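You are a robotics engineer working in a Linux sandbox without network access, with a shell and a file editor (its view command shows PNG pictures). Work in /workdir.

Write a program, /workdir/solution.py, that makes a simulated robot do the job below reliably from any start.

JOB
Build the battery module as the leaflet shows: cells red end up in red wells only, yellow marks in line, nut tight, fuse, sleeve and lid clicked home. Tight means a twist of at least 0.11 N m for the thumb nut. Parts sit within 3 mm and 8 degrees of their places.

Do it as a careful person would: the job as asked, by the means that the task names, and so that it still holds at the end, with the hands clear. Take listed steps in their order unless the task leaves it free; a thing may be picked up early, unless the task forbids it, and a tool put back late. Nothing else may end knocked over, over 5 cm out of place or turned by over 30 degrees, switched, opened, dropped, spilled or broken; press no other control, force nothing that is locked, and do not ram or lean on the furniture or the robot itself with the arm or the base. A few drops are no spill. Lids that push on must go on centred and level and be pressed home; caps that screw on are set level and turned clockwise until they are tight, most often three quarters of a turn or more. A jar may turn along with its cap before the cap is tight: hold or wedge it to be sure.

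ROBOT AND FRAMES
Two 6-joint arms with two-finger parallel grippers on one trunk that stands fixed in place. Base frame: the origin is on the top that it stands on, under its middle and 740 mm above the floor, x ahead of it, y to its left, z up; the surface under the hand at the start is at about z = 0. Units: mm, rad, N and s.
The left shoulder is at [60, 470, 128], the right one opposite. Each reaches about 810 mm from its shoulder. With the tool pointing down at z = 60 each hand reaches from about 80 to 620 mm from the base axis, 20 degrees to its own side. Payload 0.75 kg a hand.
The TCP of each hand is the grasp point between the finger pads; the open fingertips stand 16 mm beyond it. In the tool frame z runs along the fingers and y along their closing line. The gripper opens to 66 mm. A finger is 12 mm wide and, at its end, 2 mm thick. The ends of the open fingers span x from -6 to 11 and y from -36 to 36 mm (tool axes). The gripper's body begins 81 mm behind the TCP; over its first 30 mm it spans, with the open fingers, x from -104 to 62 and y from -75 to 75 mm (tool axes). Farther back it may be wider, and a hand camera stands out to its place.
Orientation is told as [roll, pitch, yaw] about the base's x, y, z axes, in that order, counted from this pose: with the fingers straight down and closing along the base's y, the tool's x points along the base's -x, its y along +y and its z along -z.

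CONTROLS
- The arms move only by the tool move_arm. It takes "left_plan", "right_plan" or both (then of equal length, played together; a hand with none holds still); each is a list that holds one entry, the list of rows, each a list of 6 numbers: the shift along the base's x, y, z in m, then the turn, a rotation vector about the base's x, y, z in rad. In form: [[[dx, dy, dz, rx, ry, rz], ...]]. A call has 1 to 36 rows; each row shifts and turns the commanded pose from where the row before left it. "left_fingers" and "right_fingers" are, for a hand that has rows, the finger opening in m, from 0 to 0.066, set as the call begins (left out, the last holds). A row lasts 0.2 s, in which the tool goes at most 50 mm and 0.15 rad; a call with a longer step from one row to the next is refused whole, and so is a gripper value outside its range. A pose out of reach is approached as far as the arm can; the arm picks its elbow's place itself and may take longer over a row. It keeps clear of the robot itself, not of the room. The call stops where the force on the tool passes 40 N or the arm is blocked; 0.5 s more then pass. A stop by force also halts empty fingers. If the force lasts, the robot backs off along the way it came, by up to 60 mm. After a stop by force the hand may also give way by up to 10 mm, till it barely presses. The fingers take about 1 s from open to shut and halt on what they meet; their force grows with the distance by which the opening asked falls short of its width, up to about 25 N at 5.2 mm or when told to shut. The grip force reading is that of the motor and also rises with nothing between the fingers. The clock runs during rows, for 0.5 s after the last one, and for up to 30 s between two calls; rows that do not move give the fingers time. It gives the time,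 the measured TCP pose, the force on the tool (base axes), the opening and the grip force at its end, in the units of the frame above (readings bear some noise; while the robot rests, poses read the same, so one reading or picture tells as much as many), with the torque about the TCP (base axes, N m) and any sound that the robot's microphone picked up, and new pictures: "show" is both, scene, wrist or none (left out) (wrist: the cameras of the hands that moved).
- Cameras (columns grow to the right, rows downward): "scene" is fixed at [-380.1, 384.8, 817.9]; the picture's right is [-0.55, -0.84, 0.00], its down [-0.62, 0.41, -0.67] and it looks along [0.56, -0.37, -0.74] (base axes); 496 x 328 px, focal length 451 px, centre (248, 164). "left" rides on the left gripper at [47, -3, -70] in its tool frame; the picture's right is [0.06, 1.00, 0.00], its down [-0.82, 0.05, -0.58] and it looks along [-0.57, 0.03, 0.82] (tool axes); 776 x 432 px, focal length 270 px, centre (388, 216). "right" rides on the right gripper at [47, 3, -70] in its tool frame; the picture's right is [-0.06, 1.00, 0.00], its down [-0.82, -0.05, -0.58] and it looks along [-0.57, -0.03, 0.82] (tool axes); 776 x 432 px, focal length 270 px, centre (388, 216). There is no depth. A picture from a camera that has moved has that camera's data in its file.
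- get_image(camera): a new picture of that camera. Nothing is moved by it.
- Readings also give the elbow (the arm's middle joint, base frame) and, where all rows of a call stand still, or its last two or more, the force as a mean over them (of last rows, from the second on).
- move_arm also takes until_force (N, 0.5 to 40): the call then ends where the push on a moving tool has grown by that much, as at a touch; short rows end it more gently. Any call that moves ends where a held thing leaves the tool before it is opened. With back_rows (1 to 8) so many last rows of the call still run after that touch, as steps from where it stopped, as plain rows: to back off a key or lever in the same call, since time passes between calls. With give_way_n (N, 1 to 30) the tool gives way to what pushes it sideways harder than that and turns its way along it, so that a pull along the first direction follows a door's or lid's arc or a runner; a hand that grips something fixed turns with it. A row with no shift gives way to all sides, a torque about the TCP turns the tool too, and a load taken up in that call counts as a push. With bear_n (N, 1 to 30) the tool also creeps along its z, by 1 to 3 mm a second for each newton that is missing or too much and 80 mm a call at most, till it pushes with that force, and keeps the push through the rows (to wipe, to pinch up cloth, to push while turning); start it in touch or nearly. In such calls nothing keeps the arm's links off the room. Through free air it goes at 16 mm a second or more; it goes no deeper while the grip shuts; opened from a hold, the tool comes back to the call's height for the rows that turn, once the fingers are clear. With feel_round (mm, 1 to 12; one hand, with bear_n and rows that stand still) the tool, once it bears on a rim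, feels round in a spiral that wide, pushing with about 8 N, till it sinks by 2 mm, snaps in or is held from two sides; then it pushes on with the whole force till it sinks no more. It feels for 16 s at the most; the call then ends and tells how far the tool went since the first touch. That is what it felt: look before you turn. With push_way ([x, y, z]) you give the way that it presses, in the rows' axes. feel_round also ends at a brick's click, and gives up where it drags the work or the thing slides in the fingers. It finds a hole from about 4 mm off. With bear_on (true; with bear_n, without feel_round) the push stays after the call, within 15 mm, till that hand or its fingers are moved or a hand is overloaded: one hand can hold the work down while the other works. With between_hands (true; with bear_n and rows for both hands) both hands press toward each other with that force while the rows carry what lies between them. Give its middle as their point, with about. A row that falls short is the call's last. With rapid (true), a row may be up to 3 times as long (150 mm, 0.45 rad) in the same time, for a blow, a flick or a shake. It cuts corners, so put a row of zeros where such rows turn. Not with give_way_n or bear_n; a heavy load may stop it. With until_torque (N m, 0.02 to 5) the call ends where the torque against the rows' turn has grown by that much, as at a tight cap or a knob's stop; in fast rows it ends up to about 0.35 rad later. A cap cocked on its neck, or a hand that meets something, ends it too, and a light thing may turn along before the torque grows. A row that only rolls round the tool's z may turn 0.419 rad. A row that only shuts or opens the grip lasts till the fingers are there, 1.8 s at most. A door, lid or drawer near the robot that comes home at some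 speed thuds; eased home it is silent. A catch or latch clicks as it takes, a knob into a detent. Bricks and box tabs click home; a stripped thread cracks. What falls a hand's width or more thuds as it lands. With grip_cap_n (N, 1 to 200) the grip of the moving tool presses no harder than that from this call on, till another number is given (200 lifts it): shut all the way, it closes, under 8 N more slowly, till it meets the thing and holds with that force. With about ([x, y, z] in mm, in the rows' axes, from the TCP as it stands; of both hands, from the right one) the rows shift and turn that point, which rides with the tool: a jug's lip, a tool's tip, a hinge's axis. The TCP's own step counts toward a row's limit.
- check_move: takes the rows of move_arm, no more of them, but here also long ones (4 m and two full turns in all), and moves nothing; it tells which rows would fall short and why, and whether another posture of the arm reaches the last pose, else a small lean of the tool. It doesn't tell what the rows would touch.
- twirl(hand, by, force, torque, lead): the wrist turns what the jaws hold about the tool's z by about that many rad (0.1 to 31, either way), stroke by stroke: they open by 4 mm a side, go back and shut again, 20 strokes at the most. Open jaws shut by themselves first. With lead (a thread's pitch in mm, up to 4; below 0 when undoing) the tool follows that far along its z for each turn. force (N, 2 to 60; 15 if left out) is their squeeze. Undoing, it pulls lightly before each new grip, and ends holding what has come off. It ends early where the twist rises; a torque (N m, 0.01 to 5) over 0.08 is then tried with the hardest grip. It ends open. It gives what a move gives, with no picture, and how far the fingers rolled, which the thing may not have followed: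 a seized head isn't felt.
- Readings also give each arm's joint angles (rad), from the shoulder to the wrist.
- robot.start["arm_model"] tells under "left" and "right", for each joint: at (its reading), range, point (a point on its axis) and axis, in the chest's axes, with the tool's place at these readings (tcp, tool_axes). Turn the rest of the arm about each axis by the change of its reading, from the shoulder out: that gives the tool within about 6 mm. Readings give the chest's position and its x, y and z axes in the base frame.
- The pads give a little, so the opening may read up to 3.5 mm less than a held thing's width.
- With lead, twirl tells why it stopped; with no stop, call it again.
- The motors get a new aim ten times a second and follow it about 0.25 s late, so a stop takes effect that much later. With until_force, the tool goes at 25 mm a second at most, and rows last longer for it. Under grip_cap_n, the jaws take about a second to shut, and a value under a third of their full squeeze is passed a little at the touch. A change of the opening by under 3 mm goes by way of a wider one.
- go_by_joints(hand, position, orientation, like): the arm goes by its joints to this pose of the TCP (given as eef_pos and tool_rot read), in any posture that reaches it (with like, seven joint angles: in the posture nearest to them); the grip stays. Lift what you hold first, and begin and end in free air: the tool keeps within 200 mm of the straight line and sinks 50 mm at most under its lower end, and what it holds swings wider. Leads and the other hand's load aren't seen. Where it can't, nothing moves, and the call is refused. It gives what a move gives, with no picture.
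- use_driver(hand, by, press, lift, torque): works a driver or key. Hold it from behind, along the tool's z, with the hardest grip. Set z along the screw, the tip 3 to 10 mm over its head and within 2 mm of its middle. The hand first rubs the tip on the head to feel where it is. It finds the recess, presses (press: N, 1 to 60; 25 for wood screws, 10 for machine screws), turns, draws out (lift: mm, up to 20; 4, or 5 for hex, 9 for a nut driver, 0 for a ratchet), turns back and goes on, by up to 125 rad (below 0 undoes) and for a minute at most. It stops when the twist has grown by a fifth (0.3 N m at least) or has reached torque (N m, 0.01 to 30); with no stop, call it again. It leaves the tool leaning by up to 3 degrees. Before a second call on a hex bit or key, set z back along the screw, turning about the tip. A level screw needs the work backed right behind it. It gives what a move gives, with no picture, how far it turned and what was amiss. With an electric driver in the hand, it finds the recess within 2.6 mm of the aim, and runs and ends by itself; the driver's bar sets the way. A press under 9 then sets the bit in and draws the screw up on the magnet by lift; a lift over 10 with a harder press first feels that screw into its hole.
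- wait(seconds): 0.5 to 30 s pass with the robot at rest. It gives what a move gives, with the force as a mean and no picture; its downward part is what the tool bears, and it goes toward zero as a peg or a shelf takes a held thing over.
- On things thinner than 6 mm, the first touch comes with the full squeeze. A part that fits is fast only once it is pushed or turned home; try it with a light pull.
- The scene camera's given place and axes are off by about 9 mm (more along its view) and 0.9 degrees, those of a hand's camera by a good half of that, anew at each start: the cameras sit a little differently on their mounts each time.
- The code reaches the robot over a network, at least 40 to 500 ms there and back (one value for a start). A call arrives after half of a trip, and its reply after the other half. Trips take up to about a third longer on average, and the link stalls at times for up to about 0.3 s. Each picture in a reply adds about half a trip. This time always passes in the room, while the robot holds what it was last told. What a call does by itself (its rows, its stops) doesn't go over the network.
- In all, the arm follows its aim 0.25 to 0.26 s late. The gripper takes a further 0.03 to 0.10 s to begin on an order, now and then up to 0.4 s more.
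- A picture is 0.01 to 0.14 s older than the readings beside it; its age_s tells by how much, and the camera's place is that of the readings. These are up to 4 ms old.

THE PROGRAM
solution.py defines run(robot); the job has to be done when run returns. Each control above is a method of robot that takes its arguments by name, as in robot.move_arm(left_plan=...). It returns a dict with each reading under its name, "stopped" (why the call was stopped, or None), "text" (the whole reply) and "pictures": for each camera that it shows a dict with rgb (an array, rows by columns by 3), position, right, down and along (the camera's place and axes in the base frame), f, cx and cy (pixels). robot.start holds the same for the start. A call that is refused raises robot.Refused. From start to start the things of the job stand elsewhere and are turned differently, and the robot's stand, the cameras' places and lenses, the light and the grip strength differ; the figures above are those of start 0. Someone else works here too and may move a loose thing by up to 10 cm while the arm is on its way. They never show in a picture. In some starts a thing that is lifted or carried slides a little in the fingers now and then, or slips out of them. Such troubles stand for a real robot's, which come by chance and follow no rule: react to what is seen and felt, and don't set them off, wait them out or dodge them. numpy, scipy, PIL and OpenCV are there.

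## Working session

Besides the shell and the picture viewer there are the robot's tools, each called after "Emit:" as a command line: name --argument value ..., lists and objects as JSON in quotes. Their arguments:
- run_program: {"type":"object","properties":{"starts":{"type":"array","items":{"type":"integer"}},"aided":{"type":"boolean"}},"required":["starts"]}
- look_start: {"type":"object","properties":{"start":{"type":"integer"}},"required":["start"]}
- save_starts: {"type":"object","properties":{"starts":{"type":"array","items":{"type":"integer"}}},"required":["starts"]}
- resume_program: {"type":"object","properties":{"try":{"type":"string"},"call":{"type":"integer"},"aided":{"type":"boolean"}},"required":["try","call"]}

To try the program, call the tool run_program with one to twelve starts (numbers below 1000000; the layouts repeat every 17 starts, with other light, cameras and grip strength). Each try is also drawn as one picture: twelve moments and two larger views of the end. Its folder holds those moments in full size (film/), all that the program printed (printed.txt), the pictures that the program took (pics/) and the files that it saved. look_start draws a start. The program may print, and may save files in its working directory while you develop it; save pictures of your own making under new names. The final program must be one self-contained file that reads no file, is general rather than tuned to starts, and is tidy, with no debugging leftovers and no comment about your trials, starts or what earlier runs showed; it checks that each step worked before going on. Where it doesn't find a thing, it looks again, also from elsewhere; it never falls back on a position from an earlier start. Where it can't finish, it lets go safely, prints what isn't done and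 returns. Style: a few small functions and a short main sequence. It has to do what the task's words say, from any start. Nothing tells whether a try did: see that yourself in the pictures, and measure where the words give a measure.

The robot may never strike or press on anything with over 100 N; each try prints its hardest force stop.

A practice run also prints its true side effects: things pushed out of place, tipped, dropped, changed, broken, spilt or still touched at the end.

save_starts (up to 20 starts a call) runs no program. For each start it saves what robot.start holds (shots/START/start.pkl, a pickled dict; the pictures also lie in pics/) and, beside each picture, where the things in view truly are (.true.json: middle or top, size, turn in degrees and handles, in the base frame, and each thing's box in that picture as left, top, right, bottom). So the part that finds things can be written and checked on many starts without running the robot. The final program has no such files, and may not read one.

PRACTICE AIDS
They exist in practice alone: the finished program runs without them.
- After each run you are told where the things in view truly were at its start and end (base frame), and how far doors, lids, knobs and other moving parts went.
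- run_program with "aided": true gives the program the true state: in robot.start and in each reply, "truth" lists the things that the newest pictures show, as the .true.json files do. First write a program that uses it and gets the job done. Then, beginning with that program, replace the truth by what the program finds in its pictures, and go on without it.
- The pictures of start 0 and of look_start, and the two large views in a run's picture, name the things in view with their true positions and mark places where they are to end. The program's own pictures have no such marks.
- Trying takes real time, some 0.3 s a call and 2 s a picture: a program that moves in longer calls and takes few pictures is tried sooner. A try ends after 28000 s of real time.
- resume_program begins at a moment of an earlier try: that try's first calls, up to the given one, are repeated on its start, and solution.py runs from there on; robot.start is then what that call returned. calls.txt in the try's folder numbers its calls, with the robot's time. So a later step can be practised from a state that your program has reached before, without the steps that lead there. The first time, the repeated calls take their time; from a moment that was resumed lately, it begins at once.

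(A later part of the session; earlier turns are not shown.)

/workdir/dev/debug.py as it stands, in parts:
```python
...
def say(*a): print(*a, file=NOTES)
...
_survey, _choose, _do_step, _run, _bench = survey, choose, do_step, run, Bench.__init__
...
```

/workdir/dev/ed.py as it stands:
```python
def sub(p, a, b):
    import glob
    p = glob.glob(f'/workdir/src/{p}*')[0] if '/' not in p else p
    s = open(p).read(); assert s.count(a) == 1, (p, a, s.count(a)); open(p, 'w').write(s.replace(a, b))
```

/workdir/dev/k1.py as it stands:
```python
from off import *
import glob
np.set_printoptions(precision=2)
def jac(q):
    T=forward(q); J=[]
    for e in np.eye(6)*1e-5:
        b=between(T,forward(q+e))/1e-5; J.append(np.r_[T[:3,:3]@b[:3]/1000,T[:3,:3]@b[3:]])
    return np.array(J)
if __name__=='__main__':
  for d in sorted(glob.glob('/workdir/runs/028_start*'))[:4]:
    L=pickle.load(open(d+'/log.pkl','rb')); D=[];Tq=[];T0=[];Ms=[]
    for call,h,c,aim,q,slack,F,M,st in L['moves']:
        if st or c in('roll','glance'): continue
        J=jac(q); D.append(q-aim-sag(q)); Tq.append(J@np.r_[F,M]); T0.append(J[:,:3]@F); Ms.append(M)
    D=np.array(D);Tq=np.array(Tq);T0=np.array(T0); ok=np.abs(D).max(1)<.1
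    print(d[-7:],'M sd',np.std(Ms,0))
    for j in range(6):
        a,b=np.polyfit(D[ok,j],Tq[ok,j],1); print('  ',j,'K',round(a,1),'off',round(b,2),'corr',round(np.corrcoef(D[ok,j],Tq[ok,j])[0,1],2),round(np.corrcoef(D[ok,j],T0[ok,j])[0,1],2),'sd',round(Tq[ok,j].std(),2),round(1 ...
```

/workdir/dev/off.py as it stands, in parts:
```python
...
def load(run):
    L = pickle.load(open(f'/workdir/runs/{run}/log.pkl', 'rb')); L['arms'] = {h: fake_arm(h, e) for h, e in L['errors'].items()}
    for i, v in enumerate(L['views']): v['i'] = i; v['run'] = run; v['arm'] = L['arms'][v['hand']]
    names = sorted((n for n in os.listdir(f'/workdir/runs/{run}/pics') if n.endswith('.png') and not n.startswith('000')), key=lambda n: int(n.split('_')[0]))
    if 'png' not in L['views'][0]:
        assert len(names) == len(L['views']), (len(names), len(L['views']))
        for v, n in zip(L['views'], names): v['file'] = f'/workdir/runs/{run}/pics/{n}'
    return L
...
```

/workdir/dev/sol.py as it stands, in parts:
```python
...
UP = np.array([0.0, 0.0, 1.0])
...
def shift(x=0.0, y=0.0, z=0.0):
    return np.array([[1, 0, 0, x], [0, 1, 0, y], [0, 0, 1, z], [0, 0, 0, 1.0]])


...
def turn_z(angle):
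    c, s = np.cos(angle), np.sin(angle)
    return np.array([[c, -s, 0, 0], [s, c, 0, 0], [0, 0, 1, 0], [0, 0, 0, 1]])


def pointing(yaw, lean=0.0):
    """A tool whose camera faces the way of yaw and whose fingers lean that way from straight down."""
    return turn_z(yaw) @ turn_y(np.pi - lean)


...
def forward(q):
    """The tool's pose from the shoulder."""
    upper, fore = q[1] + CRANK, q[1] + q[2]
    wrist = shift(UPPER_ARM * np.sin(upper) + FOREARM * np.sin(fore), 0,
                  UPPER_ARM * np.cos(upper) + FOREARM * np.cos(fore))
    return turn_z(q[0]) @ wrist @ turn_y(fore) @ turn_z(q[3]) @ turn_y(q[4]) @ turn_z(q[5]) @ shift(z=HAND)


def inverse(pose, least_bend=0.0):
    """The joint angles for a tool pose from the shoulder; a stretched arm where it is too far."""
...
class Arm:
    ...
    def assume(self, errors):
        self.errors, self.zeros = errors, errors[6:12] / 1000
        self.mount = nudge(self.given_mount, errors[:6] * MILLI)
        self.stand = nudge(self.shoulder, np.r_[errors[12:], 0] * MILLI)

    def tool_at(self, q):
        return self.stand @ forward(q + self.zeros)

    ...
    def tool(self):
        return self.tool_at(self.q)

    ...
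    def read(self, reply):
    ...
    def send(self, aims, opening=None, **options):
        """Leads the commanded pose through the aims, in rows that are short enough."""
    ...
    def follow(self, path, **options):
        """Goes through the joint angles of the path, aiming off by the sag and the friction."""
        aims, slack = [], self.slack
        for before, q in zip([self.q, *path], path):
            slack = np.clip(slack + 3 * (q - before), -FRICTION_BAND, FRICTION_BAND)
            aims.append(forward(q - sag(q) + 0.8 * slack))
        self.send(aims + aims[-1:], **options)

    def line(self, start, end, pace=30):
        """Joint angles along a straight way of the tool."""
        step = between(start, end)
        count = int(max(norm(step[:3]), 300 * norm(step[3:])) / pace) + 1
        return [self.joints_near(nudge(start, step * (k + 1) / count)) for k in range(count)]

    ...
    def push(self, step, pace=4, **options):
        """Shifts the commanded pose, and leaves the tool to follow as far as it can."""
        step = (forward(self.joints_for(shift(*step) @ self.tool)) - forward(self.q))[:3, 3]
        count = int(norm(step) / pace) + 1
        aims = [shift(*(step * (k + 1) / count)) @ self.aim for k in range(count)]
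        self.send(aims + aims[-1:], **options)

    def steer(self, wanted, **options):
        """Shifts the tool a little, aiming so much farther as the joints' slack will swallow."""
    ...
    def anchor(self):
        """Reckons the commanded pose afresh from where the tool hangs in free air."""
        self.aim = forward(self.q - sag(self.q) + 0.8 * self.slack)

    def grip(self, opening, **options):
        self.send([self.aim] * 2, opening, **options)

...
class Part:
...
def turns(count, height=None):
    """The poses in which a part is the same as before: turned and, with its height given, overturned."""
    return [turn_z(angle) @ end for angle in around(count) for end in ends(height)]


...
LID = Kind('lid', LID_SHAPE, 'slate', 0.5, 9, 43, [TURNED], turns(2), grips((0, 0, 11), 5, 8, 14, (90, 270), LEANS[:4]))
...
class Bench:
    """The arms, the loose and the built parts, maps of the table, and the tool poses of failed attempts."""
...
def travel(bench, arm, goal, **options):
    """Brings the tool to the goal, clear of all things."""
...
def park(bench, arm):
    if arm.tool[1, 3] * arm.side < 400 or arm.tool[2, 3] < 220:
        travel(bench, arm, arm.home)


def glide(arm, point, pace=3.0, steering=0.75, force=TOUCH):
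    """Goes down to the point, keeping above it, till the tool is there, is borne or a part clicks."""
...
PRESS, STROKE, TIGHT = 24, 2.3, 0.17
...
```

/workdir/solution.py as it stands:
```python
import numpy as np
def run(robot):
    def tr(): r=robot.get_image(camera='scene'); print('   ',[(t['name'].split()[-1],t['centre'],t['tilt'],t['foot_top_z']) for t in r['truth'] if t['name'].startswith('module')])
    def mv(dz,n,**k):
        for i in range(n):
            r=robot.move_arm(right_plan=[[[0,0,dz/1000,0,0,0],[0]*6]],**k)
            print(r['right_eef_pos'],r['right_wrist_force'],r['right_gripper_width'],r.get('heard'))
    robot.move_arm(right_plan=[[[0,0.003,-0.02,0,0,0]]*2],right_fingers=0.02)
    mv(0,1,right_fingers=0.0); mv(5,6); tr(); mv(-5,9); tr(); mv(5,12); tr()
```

```bash
cd /workdir/dev; cat > k2.py <<'E'
from k1 import *
for d in sorted(glob.glob('/workdir/runs/028_start*'))[:8]:
  L=pickle.load(open(d+'/log.pkl','rb')); out=''
  for mode in (0,0.1,0.3):
    A=[];B=[];last=None
    for call,h,c,aim,q,slack,F,M,st in L['moves']:
        J=jac(q); W=J*np.r_[1,1,1,mode,mode,mode]; now=(call,h,np.linalg.pinv(W)[:3]*(q-aim-sag(q)),np.array(F))
        if last and last[0]==call-1 and last[1]==h and c in('glide','ease') and not st: A.append(now[2]-last[2]); B.append(now[3]-last[3])
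        last=now
    A=np.vstack(A);B=np.concatenate(B)
    r=least_squares(lambda k:A@k-B,np.ones(6)*50,loss='soft_l1'); out+=f' | {r.x.round()} {np.median(np.abs(r.fun)):.2f}'
  print(d[-7:],out)
E
python3 k2.py; cat > k3.py <<'E'
from k1 import *
np.set_printoptions(precision=1)
L=pickle.load(open(f'/workdir/runs/{sys.argv[1]}/log.pkl','rb')); a,b=map(int,sys.argv[2:4]); q0=None
for call,h,c,aim,q,slack,F,M,st in L['moves']:
    if a<=call<=b:
        if q0 is None: q0=q
        print(call,c[:5],'z %.1f'%(forward(q)[2,3]+128),'dq',1000*(q-q0),'D',1000*(q-aim-sag(q)),'F',np.array(F),'M',np.array(M)*10)
E
python3 k3.py 028_start55 722 744 | sed 's/  */ /g'
```

```text
start52  | [ 89. 168. 294. 148. 233. -12.] 0.94 | [ 73.  23. -10. -25.  24.  -1.] 0.85 | [ 73.  23. -10. -25.  24.  -1.] 0.85
start53  | [ 93. 171. 326. 143. 193.  35.] 1.08 | [ 78.  90.  47. -42.  49.  -1.] 1.04 | [ 78.  90.  47. -42.  49.  -1.] 1.04
start54  | [  84.  145.  146.  164.  103. 2520.] 1.00 | [  65.   90.    2. -207.   57.   -1.] 0.99 | [  65.   90.    2. -207.   57.   -1.] 0.99
start55  | [   93.   167.   231.   -19.   181. -3320.] 1.03 | [  80.   99.   11. -576.   39.    1.] 0.99 | [  80.   99.   11. -576.   39.    1.] 0.99
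start56  | [ 90. 181. 188.  62. 116.  81.] 0.89 | [ 58. 106.   5. -32. 136.  12.] 0.81 | [ 58. 106.   5. -32. 136.  12.] 0.81
start57  | [   92.   158.   127.    28.   133. -3139.] 1.05 | [ 75.  93.  -2. -33.  25.   1.] 0.97 | [ 75.  93.  -2. -33.  25.   1.] 0.97
start58  | [ 89. 119. 219.  11. 157. -43.] 1.05 | [ 73.  47. -26. -98. 107.   1.] 0.90 | [ 73.  47. -26. -98. 107.   1.] 0.90
start59  | [ 83. 145. 183.  25. 190. 703.] 1.15 | [63. 75. 12. -4.  4.  5.] 1.06 | [63. 75. 12. -4.  4.  5.] 1.06
722 grip z 19.8 dq [0. 0. 0. 0. 0. 0.] D [-10.9 -10.7 -5.5 6.6 4.3 -9. ] F [ 0.5 -1.8 3.4] M [0.3 0.3 0.3]
723 lift z 41.6 dq [ 1.4 -17.3 -60.4 -2.6 118. 4.8] D [-9.2 15.1 9. 6.4 4.3 -7.5] F [ 0.3 -0.3 -5.9] M [ 0.5 -0.5 0.4]
725 trave z 199.6 dq [ 625.1 -21.1 -596.7 64.9 661.4 -330.9] D [ -4.6 -10.3 12.2 -2.1 1. 3.9] F [-4.3 -7.6 -2.9] M [-0.9 0.5 -1.5]
727 line_ z 191.6 dq [ 625. -20.8 -571.6 60.6 643.9 -339.6] D [-3.2 8. -3.7 1.9 4.2 2.3] F [ 6. 11.6 3.7] M [-0.9 1.3 -0.2]
729 glide z 187.5 dq [ 624.5 -22.5 -554.8 61. 625.7 -339.6] D [-6.8 4.5 -2.4 2.8 3.4 0.7] F [ 6.5 10.4 4.2] M [-0.7 1.6 0. ]
730 glide z 185.1 dq [ 625.4 -22.2 -547.4 59.4 618.3 -343.1] D [ 2.4 5.1 -6.4 -0.8 6.4 6.6] F [4.6 9.9 3.6] M [-0.9 0.4 -1.2]
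731 glide z 185.0 dq [ 625.3 -22.6 -546.5 59.4 617.7 -343.2] D [ 2.9 5.1 -7.8 -0.9 7.7 7.3] F [4.1 8.8 3. ] M [-0.9 1. -0.7]
733 glide z 179.9 dq [ 625.4 -24.7 -526.1 59.7 599.6 -344.8] D [-6.6 2. 3.8 1.3 0.1 -3.1] F [5.4 8.2 2.7] M [-0.6 1.2 0.8]
734 glide z 177.4 dq [ 625.5 -24.2 -518.3 60.4 589.3 -343.6] D [-1.8 -0.1 2.4 0.7 1.2 3.9] F [3.9 8.4 2.5] M [-0.7 1.2 -0.2]
735 glide z 174.8 dq [ 625.8 -24.2 -509.6 59.4 580.1 -347.8] D [ 2.8 -0.8 2.1 -1.3 1.2 5. ] F [4.5 8.9 3.6] M [-1.5 0.8 -0.5]
736 glide z 172.5 dq [ 625.2 -25.9 -498.6 60. 565.4 -348.4] D [ 2.2 -2.4 -1. -1. 0.4 5.7] F [4.9 9.7 7.2] M [-0.7 0.7 -0.6]
737 glide z 172.2 dq [ 624.9 -31. -488.4 61.9 553.4 -350.5] D [-4.6 -6. -6.5 2. 3.2 -1.7] F [5.8 9.5 8.6] M [-0.5 1.3 0.4]
738 glide z 172.0 dq [ 624.9 -37.4 -476.7 62.1 540.2 -349. ] D [ -6. -11.2 -9.7 2.3 4. -0.4] F [ 5.2 7.4 11.3] M [-2.2 1.5 0.2]
739 glide z 171.7 dq [ 624.9 -42.7 -466.3 62.8 527.6 -349.7] D [ -6.3 -15.9 -13.3 2.7 4.9 0.1] F [ 3. 6. 12.] M [-1.9 1.3 0.3]
740 glide z 170.9 dq [ 625.9 -49.8 -451.6 61.5 513.7 -349. ] D [ -5.4 -22.7 -12.4 1.1 4.4 1.9] F [ 3.3 3.1 13.3] M [-2.4 2.3 0. ]
741 ease z 171.0 dq [ 626.1 -50. -451.7 61.5 513.9 -348.8] D [ -5.2 -22.2 -1.9 1.3 -6.6 1. ] F [-3.8 -6.5 4.2] M [ 2.8 -0.8 -0.1]
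742 ease z 171.0 dq [ 625.7 -49.7 -452.3 62.9 516.1 -349.5] D [ -5.6 -21.5 3.6 2.9 -10.9 -0.4] F [-3. -7.5 1. ] M [ 4.5 -0.9 0. ]
743 grip z 169.5 dq [ 623.9 -45.9 -454.7 60.5 523.5 -348.8] D [ -7.4 -17.7 1.2 0.4 -3.4 0.3] F [-1.5 -5.7 2.4] M [ 1.8 0.1 -0.4]
744 let_g z 187.1 dq [ 624.5 -39. -527.2 59.6 612.7 -349.2] D [ 2.9 -12.4 16.8 -0.8 -1.3 1.7] F [ -7.3 -12.4 -5.1] M [ 1.3 -0.1 -0.3]
```

```bash
cd /workdir/dev; ls | tr '\n' ' '; cat build.sh; cat resume*.py 2>/dev/null | cut -c1-260; cat resume*.sh 2>/dev/null
```

```text
all17 b1.py b2.py bias.py bias2.py brief.sh build.sh c1.py c2.py c3.py c4.py c5.py cal1.py ch1.py debug.py ed.py f1.py fit_sag.py geo_foot.py k1.py k2.py k3.py l1.py lib0.py lib1.py list.py m1.py m2.py mont.py moved.py n1.py n2.py n3.py n4.py n5.py n6.py n7.py notes.sh off.py p1.py p2.py par.sh plot.py r1.py r2.py r3.py r4.py r5.py r6.py s1.py s2.py s3.py s4.py s5.py s6.py s7.py show.py show2.py sol.py t1.py t2.py t3.py t4.py t5.py t6.py t7.py t8.py u1.py vis1.py w1.py w2.py y1.py y2.py #!/bin/bash
# build.sh [extra files...] : solution.py = src/* + extras ; dev/sol.py = src/* only
cd /workdir; cat src/*.py > dev/sol.py; cat src/*.py "$@" > solution.py; python -c "import ast;ast.parse(open('solution.py').read())" && wc -l solution.py
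```

```bash
cd /workdir/dev; cat > mkresume.py <<'E'
"""mkresume.py RUN:STEP[:k] ... : writes tmp/resume.py, which goes on from the k-th plan of that step"""
import sys,pickle,base64,zlib
S={}
for a in sys.argv[1:]:
    r,st,*k=a.split(':'); L=pickle.load(open(f'/workdir/runs/{r}/log.pkl','rb'))
    s=[s for s in L['states'] if s['step']==int(st)][int(k[0]) if k else 0]
    clock=float(open(f'/workdir/runs/{r}/calls.txt').read().split('\n')[s['call']-1].split()[1]); S[clock]=s; print(r,'call',s['call'],clock)
open('/workdir/tmp/resume.py','w').write(f'''
import base64, zlib
SAVED = pickle.loads(zlib.decompress(base64.b64decode({base64.b64encode(zlib.compress(pickle.dumps(S)))!r})))
def bench_init(self, robot):
    s = SAVED[min(SAVED, key=lambda c: abs(c - robot.start['clock']))]
    start = dict(robot.wait(seconds=0.5)); start['pictures'] = {{h: dict(position=[0, 0, 0], right=[1, 0, 0], down=[0, 1, 0], along=[0, 0, 1]) for h in ('left', 'right')}}
    robot.start = start; BENCH.append(self); _bench(self, robot); kinds = {{k.name: k for k in globals().values() if isinstance(k, Kind)}}
    for a, t in zip(self.arms, s['arms']): a.aim, a.slack, a.given_mount = t['aim'], t['slack'], t['given_mount']; a.assume(t['errors'])
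    self.table, self.fixed, self.bare = np.float32(cv2.imdecode(s['table'], -1)), np.float32(cv2.imdecode(s['fixed'], -1)), cv2.imdecode(s['bare'], -1)
    self.jig, self.failed = s['jig'], s['failed']; self.loose, self.built = ([Part(kinds[n], p) for n, p in s[k]] for k in ('loose', 'built'))
Bench.__init__ = bench_init
def find_bearings(bench): return None
_survey2, _do2, COUNT = survey, do_step, [0]
def survey(bench, views, lost=None):
    if views: _survey2(bench, views, lost)
def do_step(bench, step):
    COUNT[0] += 1
    if COUNT[0] > len(bench.built) - 2 and COUNT[0] <= LAST + 1: _do2(bench, step)
LAST = 14
''')
E
python3 - <<'E'
from ed import sub
sub('10', "MILLI = np", "STIFFNESS = np.array([43, 265, 227, 78, 37, 10]) * 1000\nMILLI = np")
sub('40', """    def note(self, view""", """    @property
    def levers(self):
        \"\"\"How the tool shifts along x, y and z as each joint turns.\"\"\"
        return np.array([(self.tool_at(self.q + each / 1000) - self.tool)[:3, 3] for each in np.eye(6)]).T * 1000

    def note(self, view""")
sub('40', """        tool, step = self.tool, np.array(wanted, float)
""", """        tool, levers, step = self.tool, self.levers, np.array(wanted, float)
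""")
sub('40', """        levers = np.array([self.tool_at(self.q + each / 1000)[:3, 3] - tool[:3, 3] for each in np.eye(6)]).T * 1000
""", "")
sub('40', """    def roll(self, angle""", """    def bear(self, force):
        \"\"\"Winds the joints up so that the tool pushes harder by that force, straight down and not sideways.\"\"\"
        self.send([forward(inverse(self.aim) - force * self.levers[2] / STIFFNESS)] * 2)

    def roll(self, angle""")
sub('90', """def lower(arm, step, seat, stop):""", """def press(arm):
    \"\"\"Pushes the held part down till it clicks, without levering at the module, and takes the push off again.\"\"\"
    clicks, force = arm.clicks, 0
    while arm.clicks == clicks and force < PRESS:
        arm.bear(2)
        force += 2
    arm.bear(-force)


def lower(arm, step, seat, stop):""")
sub('90', """            glide(arm, seat - 7 * UP, 4, 0.5, PRESS)
""", """            glide(arm, seat + 2 * UP, 2.5, 0.5)
            if arm.clicks == clicks:
                press(arm)
""")
E
python3 mkresume.py 028_start55:14; cat > ../tmp/exp.py <<'E'
_let_go = let_go
def let_go(arm):
    def tr(text):
        r = arm.robot.get_image(camera='scene'); say(text, [(t['centre'], t['tilt'], t['foot_top_z']) for t in r['truth'] if t['name'].startswith('module')], r.get('heard'))
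    tr('latched')
    aim0 = arm.aim.copy(); p0 = arm.tool[:3, 3].copy()
    for way, up in (((0.9, -0.4, 0), 4), ((0.4, 0.9, 0), 12)):
        for k in range(14):
            arm.push(1.0 * np.array(way))
            if arm.reply.get('heard'): break
        arm.send([aim0] * 2); tr('popped')
        arm.steer(up * UP); tr('raised')
        glide(arm, p0 + 2 * UP, 2.5, 0.5); c = arm.clicks; press(arm); tr('pressed')
    _let_go(arm)
E
./build.sh dev/debug.py tmp/resume.py tmp/exp.py
```

```text
028_start55 call 713 1120.8
1740 solution.py
```

Emit:
resume_program --try "028_start55" --call 713 --aided true

```text
start 55: the program ran to its end; ended at 1235 s after 107 calls; force stops 0; side effects: none; picture: runs/031_start55/film.png
truly, at the start (base frame, mm): battery cell middle [114.0, 324.0, 35.0], turned 66.0 degrees; battery cell middle [345.0, 283.0, 43.0], turned -110.0 degrees; battery cell middle [411.0, 312.0, 43.0], turned -110.0 degrees; battery cell middle [328.0, 236.0, 43.0], turned -110.0 degrees; battery cell middle [377.0, 218.0, 43.0], turned -110.0 degrees; battery cell middle [178.0, 83.0, 35.0], turned 96.0 degrees; battery cell middle [394.0, 265.0, 43.0], turned -110.0 degrees; link plate middle [248.0, -146.0, 25.0], turned -2.0 degrees; contact pillar middle [368.0, -396.0, 8.0], turned 122.0 degrees; control board middle [486.0, -256.0, 23.0], turned -48.0 degrees; thumb nut middle [163.0, 12.0, 10.0], turned -96.0 degrees; module sleeve middle [407.0, -108.0, 68.0], turned -7.0 degrees; module lid middle [494.0, -255.0, 8.0], turned -146.0 degrees; module foot middle [281.0, 0.0, 31.0], turned -90.0 degrees; cell board middle [361.0, 250.0, 11.0], turned -110.0 degrees; parts board middle [260.0, -295.0, 8.0],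 turned -90.0 degrees
truly, at the end (base frame, mm): link plate middle [284.0, -1.0, 110.0], turned -90.0 degrees; control board middle [284.0, 0.0, 122.0], turned -92.0 degrees; thumb nut middle [284.0, -1.0, 133.0], turned -133.0 degrees; pink fuse middle [283.0, -27.0, 135.0], turned -95.0 degrees; module sleeve middle [284.0, -1.0, 93.0], turned -88.0 degrees; module lid middle [284.0, -1.0, 161.0], turned -89.0 degrees; parts board middle [260.0, -295.0, 8.0], turned -90.0 degrees; cell board middle [358.0, 252.0, 11.0], turned -109.0 degrees; ring binder middle [660.0, -600.0, 159.0], turned -88.0 degrees; pencil middle [693.0, -444.0, 89.0], turned -29.0 degrees; pen middle [696.0, -475.0, 75.0], turned 29.0 degrees
```

```bash
cd /workdir/runs; d=$(ls -d 0* | tail -1); echo $d; sed 's/  */ /g' $d/notes.txt | grep -v " fit " | awk '/line_up/{f=1} f' | cut -c1-150 | head -90
```

```text
031_start55
 15 r line_up [293. -1.7 196.7 0. -14.6 90.7] F [2.8 4.2 3.3] w 7.0 
 17 r glide [292. 0.5 193. -0.1 -14.7 90.9] F [1.3 0.9 3.7] w 7.0 
 18 r glide [291.4 -0.3 187.7 0. -14.5 90.8] F [1.8 3.9 4. ] w 7.0 
 19 r glide [291.5 -0. 187.5 -0. -14.5 90.8] F [2.2 4. 3.8] w 7.0 
 21 r glide [290.6 0.3 184.1 0. -14.5 90.8] F [2.7 2.6 4.2] w 7.0 
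 22 r glide [290.6 0.5 182. -0. -14.5 91.1] F [1.3 2.9 3.8] w 7.0 
 23 r glide [290.9 1.6 180.8 -0. -14.9 91.2] F [4.3 8.4 8.5] w 7.0 
 24 r glide [292.7 -0.1 178.8 0.1 -14.7 91.1] F [2.9 6.5 6.1] w 7.0 
 25 r glide [292.1 -1.8 176. 0.3 -14.3 91. ] F [3. 3.7 1.7] w 7.0 
 26 r bear [292. -1.5 175. 0.3 -14.4 90.9] F [ 0.1 -2.6 1.5] w 7.0 
 27 r bear [291.7 -2. 174.9 0.3 -14.3 90.9] F [-1.9 -6.4 -0.2] w 7.0 
 28 r bear [291.8 -1.8 174.7 0.1 -14.5 90.8] F [ 5.5 8.9 11. ] w 7.0 
 29 r bear [291.6 -2. 174.7 0.3 -14.4 90.9] F [ 2.4 4.4 11.1] w 7.0 
 30 r bear [291.4 -2.1 174.6 0.3 -14.4 90.8] F [ 5.6 8.2 13.3] w 7.0 
 31 r bear [291.3 -2.5 174.6 0.3 -14.3 90.9] F [ 2.3 1. 10.2] w 7.0 
 32 r bear [291.5 -2.2 173.5 0.4 -14. 90.9] F [-1.1 -3.5 9.6] w 7.0 {'heard': 'snap, pop'}
 33 r bear [291.6 -1.9 173.5 0.3 -14.1 90.8] F [ 7.1 10.8 5.7] w 7.0 
 level -0.5 offset [0 0] miss [ 0.1 -1.9] True
latched [([284.0, -1.0, 92.0], 0, [25.0, 160.0]), ([285.0, -1.0, 161.0], 0, [153.0, 168.0]), ([281.0, 0.0, 30.0], 0, [8.0, 53.0])] None
 35 r let_go [291.6 -1.9 173.5 0.3 -14.1 90.8] F [ 6.1 10.1 5.9] w 7.0 
 36 r let_go [291.6 -1.8 173.5 0.3 -14.1 90.8] F [4.3 5.8 2.3] w 7.0 
 37 r let_go [291.6 -1.8 173.5 0.3 -14.1 90.8] F [1.3 3.2 1.8] w 7.0 
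 38 r let_go [291.6 -1.8 173.5 0.3 -14.1 90.8] F [3. 6. 3.] w 7.0 
 39 r let_go [291.6 -1.8 173.5 0.3 -14.1 90.9] F [1.5 4.5 2.1] w 7.0 
 40 r let_go [291.6 -1.8 173.5 0.3 -14.1 90.9] F [1.7 4.2 2.4] w 7.0 
 41 r let_go [291.6 -1.8 173.5 0.3 -14.1 91. ] F [ 0.5 2.6 -0.1] w 7.0 
 42 r let_go [291.6 -1.9 173.5 0.3 -14.2 91.1] F [1.7 5.7 2.3] w 7.0 
 43 r let_go [291.9 -2. 173.6 0.4 -14.2 91.2] F [0.2 3.7 1.6] w 7.0 
 44 r let_go [292. -2.1 173.6 0.3 -14.2 91.3] F [-3. -2.6 -1.7] w 7.0 
 45 r let_go [292.3 -2.4 173.7 0.3 -14.2 91.3] F [-1.8 0.5 0.4] w 7.0 
 46 r let_go [292.6 -2.5 173.7 0.4 -14.3 91.3] F [-5.4 -4.8 -2.7] w 7.0 
 47 r let_go [292.8 -2.6 173.8 0.4 -14.3 91.4] F [-2.9 -0.8 -1.8] w 7.0 
 48 r let_go [293.1 -2.7 173.8 0.5 -14.3 91.5] F [-1.9 1.9 0. ] w 7.0 
 49 r let_go [292.5 -2.3 173.5 0.3 -14.1 90.8] F [3.2 3.9 1.9] w 7.0 
popped [([285.0, -1.0, 93.0], 0, [25.0, 160.0]), ([285.0, -1.0, 161.0], 0, [153.0, 168.0]), ([281.0, 0.0, 31.0], 0, [8.0, 53.0])] None
 51 r let_go [291.7 -2.6 174.8 0.4 -14. 90.8] F [-3.7 -7.7 -5.7] w 7.0 
raised [([285.0, -1.0, 94.0], 0, [26.0, 162.0]), ([284.0, -1.0, 162.0], 0, [154.0, 170.0]), ([281.0, 0.0, 31.0], 0, [8.0, 53.0])] None
 53 r bear [291.5 -2.7 175. 0.4 -13.9 90.8] F [-4.4 -8.2 -4.8] w 7.0 
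 54 r bear [290.8 -3. 175.1 0.5 -13.7 90.8] F [ -5.9 -10.6 -5.1] w 7.0 
 55 r bear [290.8 -3.1 175. 0.5 -13.7 90.9] F [-0.1 0.4 2.4] w 7.0 
 56 r bear [290.8 -3.2 174.4 0.5 -13.6 90.9] F [-0.9 -4.3 1.4] w 7.0 
 57 r bear [290.7 -3.3 174. 0.6 -13.6 90.8] F [-0.7 -3. 5.1] w 7.0 
 58 r bear [291. -3.3 173.9 0.5 -13.6 90.8] F [ 3.8 4.3 10.1] w 7.0 
 59 r bear [291. -2.7 173.7 0.6 -13.3 90.9] F [-2. -4.4 6.1] w 7.0 
 60 r bear [291. -2.8 173.7 0.6 -13.3 90.9] F [ 3. 3.7 12.8] w 7.0 
 61 r bear [291.1 -2.8 173.6 0.6 -13.4 90.9] F [ 5.3 9.1 17.6] w 7.0 
 62 r bear [291. -2.8 173.7 0.6 -13.3 90.8] F [-1.7 -0.9 11.8] w 7.0 
 63 r bear [291. -2.9 173.6 0.6 -13.3 90.8] F [ 2.7 3.6 16.7] w 7.0 
 64 r bear [290.9 -2.9 173.6 0.6 -13.3 90.8] F [ 4.4 7.2 20.9] w 7.0 
 65 r bear [291.1 -2.2 173.7 0.6 -13.5 90.8] F [ 2.2 4.1 -1.1] w 7.0 
pressed [([284.0, -1.0, 93.0], 0, [25.0, 160.0]), ([284.0, -1.0, 161.0], 0, [153.0, 169.0]), ([280.0, 0.0, 31.0], 0, [8.0, 53.0])] None
 67 r let_go [291.1 -2. 173.8 0.6 -13.6 90.9] F [-1.9 -3.1 -3.6] w 7.0 
 68 r let_go [291.4 -1.8 174.9 0.5 -13.6 90.9] F [ -4.3 -10.4 -5.2] w 7.0 
 69 r let_go [291.4 -1.8 175.1 0.5 -13.6 90.9] F [ -4.9 -10.3 -6.2] w 7.0 
 70 r let_go [291.6 -1.4 176.1 0.6 -13.6 90.9] F [ -5.9 -14.2 -5.9] w 7.0 
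 71 r let_go [291.7 -1.1 176.2 0.6 -13.6 90.9] F [ -6.8 -14.1 -6. ] w 7.0 
 72 r let_go [292. -0.3 176.1 0.6 -13.5 91. ] F [ -6.5 -16.4 -6.5] w 7.0 
 73 r let_go [292.5 0.6 175.7 0.6 -13.5 91. ] F [ -7.2 -15.4 -6.2] w 7.0 
 74 r let_go [292.9 1.6 175.7 0.6 -13.4 91. ] F [ -6.8 -15.9 -6. ] w 7.0 
 75 r let_go [293.7 2.6 175.3 0.6 -13.6 91. ] F [ -8.3 -15.9 -5.6] w 7.0 
 76 r let_go [293.9 3.6 175.8 0.6 -13.4 91. ] F [ -7.8 -16.8 -6.8] w 7.0 
 77 r let_go [294. 3.8 175.9 0.6 -13.4 91. ] F [ -7.7 -16.1 -6.3] w 7.0 
 78 r let_go [294.5 4.4 176. 0.6 -13.4 91.1] F [ -7.8 -17. -6. ] w 7.0 
 79 r let_go [295. 5.6 176.1 0.6 -13.5 91.1] F [ -7.4 -17.7 -6.1] w 7.0 
 80 r let_go [295.4 6.6 176.4 0.6 -13.4 91.2] F [ -8.2 -17.3 -5.7] w 7.0 
 81 r let_go [291.7 0.9 174.2 0.1 -14.7 91. ] F [ 7. 13.1 5.2] w 7.0 
popped [([284.0, 1.0, 93.0], 1, [25.0, 161.0]), ([284.0, 2.0, 161.0], 1, [153.0, 170.0]), ([281.0, 0.0, 30.0], 0, [8.0, 53.0])] None
 83 r let_go [289.7 -1.9 183.2 0.7 -13.8 91.2] F [ -6.4 -10.7 -6.4] w 7.0 
raised [([283.0, -2.0, 102.0], 1, [34.0, 171.0]), ([282.0, -1.0, 170.0], 1, [162.0, 179.0]), ([280.0, 0.0, 31.0], 0, [8.0, 53.0])] None
 85 r glide [290.3 -0.8 182.9 0.4 -14.1 91.2] F [2.8 7.5 1.9] w 7.0 
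 86 r glide [290.5 -1.2 180.8 0.4 -14.1 91.3] F [2.2 6.8 2.4] w 7.0 
 87 r glide [290.7 -1. 177.4 0.4 -14.1 91.3] F [3.5 7.8 2.7] w 7.0 
 88 r glide [290.8 -1.1 175.7 0.5 -14.1 91.4] F [2.8 8.4 1.8] w 7.0 
 89 r bear [290.8 -1. 174.9 0.5 -14.1 91.4] F [2.4 5.7 2.3] w 7.0 
 90 r bear [291. -1.2 174.6 0.5 -14.2 91.3] F [4.3 8.6 6.7] w 7.0 
 91 r bear [291. -1.3 174.6 0.5 -14.1 91.4] F [1.3 2.6 3.3] w 7.0 
 92 r bear [291.3 -2.3 173.4 0.4 -13.9 91.4] F [2.1 5.8 7.8] w 7.0 
 93 r bear [291.4 -2.4 173.4 0.5 -13.9 91.3] F [1.4 4.4 7.6] w 7.0 
 94 r bear [291.4 -2.6 173.5 0.5 -14. 91.3] F [-3.9 -3.1 4.6] w 7.0 
 95 r bear [291.3 -2.7 173.5 0.5 -14. 91.3] F [0.6 3. 9.6] w 7.0 
 96 r bear [291.4 -3. 173.6 0.5 -13.8 91.3] F [-2.5 -1.4 8.7] w 7.0 
 97 r bear [291.4 -3.1 173.6 0.5 -14. 91.3] F [ 4.6 11.6 18.3] w 7.0 
 98 r bear [291.4 -3.2 173.6 0.5 -14. 91.3] F [ 4.5 11.3 19.2] w 7.0 
 99 r bear [291.4 -3.3 173.6 0.5 -14. 91.3] F [ 1.2 4.6 17.2] w 7.0 
 100 r bear [291.3 -3.4 173.7 0.7 -13.8 91.3] F [-0.4 1.2 17.1] w 7.0 
 101 r bear [291.1 -3.1 173.7 0.7 -14. 91.3] F [-3.5 -2.7 -3.5] w 7.0 
pressed [([284.0, -1.0, 93.0], 0, [25.0, 161.0]), ([284.0, -2.0, 161.0], 0, [153.0, 169.0]), ([280.0, 0.0, 31.0], 0, [8.0, 53.0])] None
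 103 r grip [291.1 -3.4 173.8 0.8 -13.9 91.3] F [-0.4 -0.9 -2.5] w 15.0 
 104 r let_go [291.4 -4.1 199.1 0.6 -13.7 91.7] F [-5.6 -8.3 -6.2] w 15.0 
 105 r let_go [291.7 -4.5 227.9 0.4 -14. 92. ] F [ -8.8 -14.3 -6.9] w 66.0 
```

```bash
cd /workdir/dev; grep "PLAN" ../runs/028_start55/notes.txt | tail -2; cat > ../tmp/exp.py <<'E'
def do_step(bench, step):
    if step.kind is not LID: return
    arm = bench.arms[1]; park(bench, bench.arms[0]); sleeve = bench.built[-1]
    def tr(text):
        r = arm.robot.get_image(camera='scene'); say(text, [(t['centre'], t['tilt'], t['foot_top_z']) for t in r['truth'] if t['name'] in ('module sleeve', 'module foot')], r.get('heard'))
    pose = sleeve.pose @ turn_z(np.radians(80)) @ shift(0, 41.5, 131) @ pointing(0, 0.26)
    travel(bench, arm, shift(z=25) @ pose, opening=19); arm.anchor(); arm.follow(arm.line(arm.tool, shift(z=20) @ pose)); glide(arm, pose[:3, 3], 8); arm.grip(0)
    p0 = arm.tool[:3, 3].copy(); aim0 = arm.aim.copy(); tr('held')
    for k in range(16):
        arm.bear(-2)
        if arm.reply.get('heard') or arm.tool[2, 3] > p0[2] + 4: break
    tr('pulled'); popped = arm.reply.get('heard'); arm.send([aim0] * 2)
    for k in range(0 if popped else 14):
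        arm.push(np.array([1.5, 0, 0]))
        if arm.reply.get('heard'): break
    tr('pushed'); arm.send([aim0] * 2)
    for up in (3, 10, 25):
        arm.steer(up * UP); tr('raised'); c = arm.clicks
        glide(arm, p0 + 2 * UP, 4, 0.5); press(arm); tr('pressed')
        if arm.clicks > c: break
    arm.grip(12); arm.push(40 * UP)
PRESS = 14
E
./build.sh dev/debug.py tmp/resume.py tmp/exp.py
```

```text
PLAN 611 1.6 0s right sleeve build [ 400. -145.  130.   -1.  -15.  156.] [251.  12. 156.  -0. -15.  76.]
PLAN 713 1.0 0s right lid build [ 504. -249.   25.    1.  -15.   34.] [292.   1. 175.  -0. -15.  91.]
1748 solution.py
```

Emit:
resume_program --try "028_start55" --call 713 --aided true

```text
start 55: the program ran to its end; ended at 1211 s after 82 calls; force stops 0; side effects: none; picture: runs/032_start55/film.png
truly, at the start (base frame, mm): battery cell middle [114.0, 324.0, 35.0], turned 66.0 degrees; battery cell middle [345.0, 283.0, 43.0], turned -110.0 degrees; battery cell middle [411.0, 312.0, 43.0], turned -110.0 degrees; battery cell middle [328.0, 236.0, 43.0], turned -110.0 degrees; battery cell middle [377.0, 218.0, 43.0], turned -110.0 degrees; battery cell middle [178.0, 83.0, 35.0], turned 96.0 degrees; battery cell middle [394.0, 265.0, 43.0], turned -110.0 degrees; link plate middle [248.0, -146.0, 25.0], turned -2.0 degrees; contact pillar middle [368.0, -396.0, 8.0], turned 122.0 degrees; control board middle [486.0, -256.0, 23.0], turned -48.0 degrees; thumb nut middle [163.0, 12.0, 10.0], turned -96.0 degrees; module sleeve middle [407.0, -108.0, 68.0], turned -7.0 degrees; module lid middle [494.0, -255.0, 8.0], turned -146.0 degrees; module foot middle [281.0, 0.0, 31.0], turned -90.0 degrees; cell board middle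 [361.0, 250.0, 11.0], turned -110.0 degrees; parts board middle [260.0, -295.0, 8.0], turned -90.0 degrees
truly, at the end (base frame, mm): link plate middle [293.0, -8.0, 116.0], turned -90.0 degrees; control board middle [294.0, -9.0, 128.0], turned -92.0 degrees; thumb nut middle [296.0, -11.0, 138.0], turned -132.0 degrees; pink fuse middle [295.0, -38.0, 137.0], turned -94.0 degrees; module sleeve middle [289.0, -5.0, 99.0], turned -88.0 degrees; module lid middle [497.0, -252.0, 8.0], turned -146.0 degrees; parts board middle [260.0, -295.0, 8.0], turned -90.0 degrees; cell board middle [358.0, 252.0, 11.0], turned -109.0 degrees; ring binder middle [660.0, -600.0, 159.0], turned -88.0 degrees; pencil middle [693.0, -444.0, 89.0], turned -29.0 degrees; pen middle [696.0, -475.0, 75.0], turned 29.0 degrees
```

```bash
cd /workdir/runs; d=$(ls -d 0* | tail -1); echo $d; sed 's/  */ /g; s/\.0//g' $d/notes.txt | grep -v " fit " | awk '/ grip/{f=1} f' | cut -c1-130 | head -70
```

```text
032_start55
 8 r grip [251.8 10.3 154.9 0. -14.6 80.5] F [-0.8 -2.8 3. ] w 2.8 
held [([285, 0, 93], 0, [25, 160]), ([281, 0, 30], 0, [8, 53])] None
 10 r bear [251.7 10.3 154.9 0. -14.6 80.5] F [-0.1 -0.8 2.4] w 2.8 
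 11 r bear [251.9 10.3 155. 0. -14.6 80.4] F [-1.5 -5.4 -1. ] w 2.8 
 12 r bear [251.9 10.3 155. 0. -14.6 80.4] F [-2.9 -9.8 -6.3] w 2.8 
 13 r bear [251.9 10.3 155.1 0. -14.6 80.4] F [-2.9 -6.8 -5.4] w 2.8 
 14 r bear [252.3 10.6 155.4 -0.1 -14.7 80.2] F [ -4.4 -12. -9.6] w 2.8 
 15 r bear [252.5 10.6 155.8 -0.1 -14.7 80.2] F [-0.6 -5. -6.8] w 2.8 
 16 r bear [253. 12. 156. -0.2 -15.1 80.3] F [ 0.9 1.2 -5.7] w 2.8 
 17 r bear [253.1 12. 156.2 -0.2 -15.1 80.3] F [ 0.4 -1.8 -8.9] w 2.8 
 18 r bear [253.1 12.5 156.4 -0.2 -15.2 80.3] F [ 1.1 -0.2 -8.5] w 2.8 
 19 r bear [253.2 12.5 156.7 -0.3 -15.2 80.3] F [ -2.3 -6.4 -14.2] w 2.8 
 20 r bear [253.6 13.1 157.3 -0.3 -15.5 80.3] F [ -0.1 -3.2 -13.5] w 2.8 
 21 r bear [253.8 13.4 157.8 -0.4 -15.5 80.4] F [ -1. -2.2 -14.4] w 3 
 22 r bear [253.7 14.6 159.6 -0.3 -15.9 80.4] F [ -0.8 -3.3 -14.8] w 3 
pulled [([286, 2, 97], 2, [27, 166]), ([280, 0, 35], 2, [10, 60])] None
 24 r do_step [251.5 11.6 155.9 0. -14.7 80.2] F [1.4 0.9 3. ] w 2.8 
 25 r do_step [251.2 11.5 155.7 0. -14.7 80.3] F [-0.3 -0.4 4. ] w 2.8 
 26 r do_step [251.1 11.4 155.6 0. -14.5 80.3] F [-2. -4.3 3.3] w 2.8 
 27 r do_step [251.1 11.2 155.5 0. -14.4 80.4] F [-5. -8.8 1.5] w 2.8 
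 28 r do_step [251.1 11.2 155.4 0. -14.4 80.5] F [ -5.9 -12. 1.3] w 2.8 
 29 r do_step [251.2 11.3 155.5 0. -14.3 80.6] F [-6.6 -9.8 1. ] w 2.8 
 30 r do_step [251.7 11.6 155.6 0.1 -14.3 80.7] F [-5.7 -8.4 1.9] w 2.8 
 31 r do_step [251.8 11.8 155.6 0.1 -14.3 80.7] F [ -7.7 -12.5 0.8] w 2.8 
 32 r do_step [252.1 11.7 155.6 0.2 -14.3 80.8] F [ -8.2 -13.9 1.3] w 2.8 
 33 r do_step [252.6 12. 155.8 0.3 -14.2 80.9] F [ -8.8 -14. 1.4] w 2.8 
 34 r do_step [252.8 11.9 155.9 0.3 -14.2 81. ] F [ -7.7 -12.3 1.4] w 2.8 
 35 r do_step [253. 12.2 156. 0.4 -14.1 81.1] F [ -8.7 -11.4 3.4] w 2.8 
 36 r do_step [253.3 12.7 156.3 0.5 -14.1 81.2] F [ -9.5 -13.9 1.9] w 2.8 
 37 r do_step [253.8 13.4 156.5 0.5 -14.1 81.3] F [-10.2 -14.3 2.2] w 2.8 
 38 r do_step [254.8 14.1 156.8 0.5 -14.2 81.4] F [ -9.3 -11. 3.4] w 2.8 
pushed [([287, 2, 94], 2, [24, 163]), ([282, 1, 32], 2, [7, 56])] None
 40 r do_step [252.1 12.6 155.5 0.1 -14.6 80.3] F [3.8 7.3 9. ] w 2.8 
 41 r do_step [251.7 11.3 155.1 0.1 -14.1 80.3] F [-2.3 -6.4 -0.3] w 2.8 
raised [([285, 0, 93], 0, [25, 160]), ([281, 0, 31], 0, [8, 53])] None
 43 r bear [251.7 11.2 155.1 0.1 -14. 80.3] F [-4.3 -8.4 1.7] w 2.8 
 44 r bear [251.5 11.2 155. 0.1 -14. 80.3] F [-2.6 -6.7 1.6] w 2.8 
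 45 r bear [251.6 11.1 155. 0.1 -14. 80.3] F [ 0.2 -0.9 7.6] w 2.8 
 46 r bear [251.5 10.9 155. 0.2 -13.9 80.3] F [ 0.6 -0.7 9.6] w 2.8 
 47 r bear [251.4 10.9 155. 0.2 -13.9 80.3] F [ 0.6 2.6 13.2] w 2.8 
 48 r bear [251.4 10.8 155. 0.2 -13.9 80.3] F [-1.4 -4.3 12.3] w 2.8 
 49 r bear [251.4 10.8 154.9 0.2 -13.6 80.3] F [-2.4 -6.1 12.1] w 2.8 
 50 r bear [251.5 11.2 154.9 0.1 -13.8 80.4] F [ 0.6 -1.2 2.1] w 2.8 
pressed [([285, 1, 93], 0, [25, 160]), ([281, 0, 31], 0, [8, 53])] None
 52 r do_step [250.9 9.3 155.9 0.4 -12.9 80.4] F [ -5. -12.7 -9.9] w 2.8 
raised [([284, -1, 93], 1, [25, 161]), ([280, 0, 31], 1, [8, 54])] None
 54 r bear [251. 9.2 155.9 0.4 -12.9 80.4] F [-0.1 -0.5 -2.3] w 2.8 
 55 r bear [251. 9.2 155.9 0.3 -12.9 80.4] F [-1.9 -6. -4. ] w 2.8 
 56 r bear [250.9 9.2 155.9 0.4 -12.7 80.4] F [-2. -3.1 -0.8] w 2.8 
 57 r bear [250.7 9.2 155.8 0.4 -12.7 80.4] F [1.3 0.8 2.8] w 2.8 
 58 r bear [250.4 9.2 155.8 0.4 -12.7 80.4] F [0.6 1.6 5. ] w 2.8 
 59 r bear [250.1 9.7 155.4 0.4 -12.6 80.4] F [-2.9 -4.9 2. ] w 2.8 
 60 r bear [250. 9.9 154.9 0.4 -12.6 80.6] F [ 2.6 6.1 10.2] w 2.8 
 61 r bear [250.3 10.1 155.1 0.4 -12.7 80.6] F [-1.6 -4.3 -5.8] w 2.8 
pressed [([284, 0, 93], 0, [25, 160]), ([280, 0, 31], 0, [8, 53])] None
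 63 r do_step [251.2 7.6 174.2 0.7 -11.8 80.5] F [ -5.8 -12.4 -11.8] w 3 
raised [([282, -2, 109], 4, [38, 180]), ([274, 0, 47], 4, [21, 74])] None
 65 r glide [250.4 10.6 172.3 0.6 -12.5 80.4] F [ 2.2 5.6 -2.4] w 3 
 66 r glide [250.3 11.2 168.7 0.6 -12.7 80.5] F [ 1. 4.7 -2.6] w 3 
 67 r glide [250.3 11.6 166.2 0.7 -12.9 80.5] F [ 3.6 10.9 4.6] w 3 
 68 r glide [250.3 11.8 166.1 0.6 -13.4 80.6] F [ 3.6 12.6 5.6] w 3 
 69 r glide [250.2 11.9 166.1 0.5 -13.9 80.7] F [2.8 9.9 8.1] w 3 
 70 r glide [250.1 12.1 166. 0.4 -14.5 80.7] F [ 1.4 8.5 10. ] w 3 
 71 r bear [249.9 11.9 166.2 0.3 -15. 80.7] F [ 2.1 8.6 11.3] w 3 
 72 r bear [249.9 11.7 166.2 0.4 -15. 80.6] F [-0.6 2.6 8.3] w 3 
 73 r bear [250. 11.6 166.2 0.4 -15. 80.8] F [ 1.4 5.3 11.1] w 3 
 74 r bear [250. 11.5 166.2 0.4 -14.9 80.8] F [-1.6 -1.7 9.4] w 3 
 75 r bear [250.2 11.2 166.2 0.4 -14.9 80.7] F [-0.3 5. 16.2] w 3 
 76 r bear [250.2 11.1 166.2 0.4 -14.9 80.7] F [-1.1 2.7 15.4] w 2.8 
 77 r bear [250.1 10.8 166.1 0.4 -14.7 80.7] F [-2.3 -3.4 12.7] w 2.8 
```

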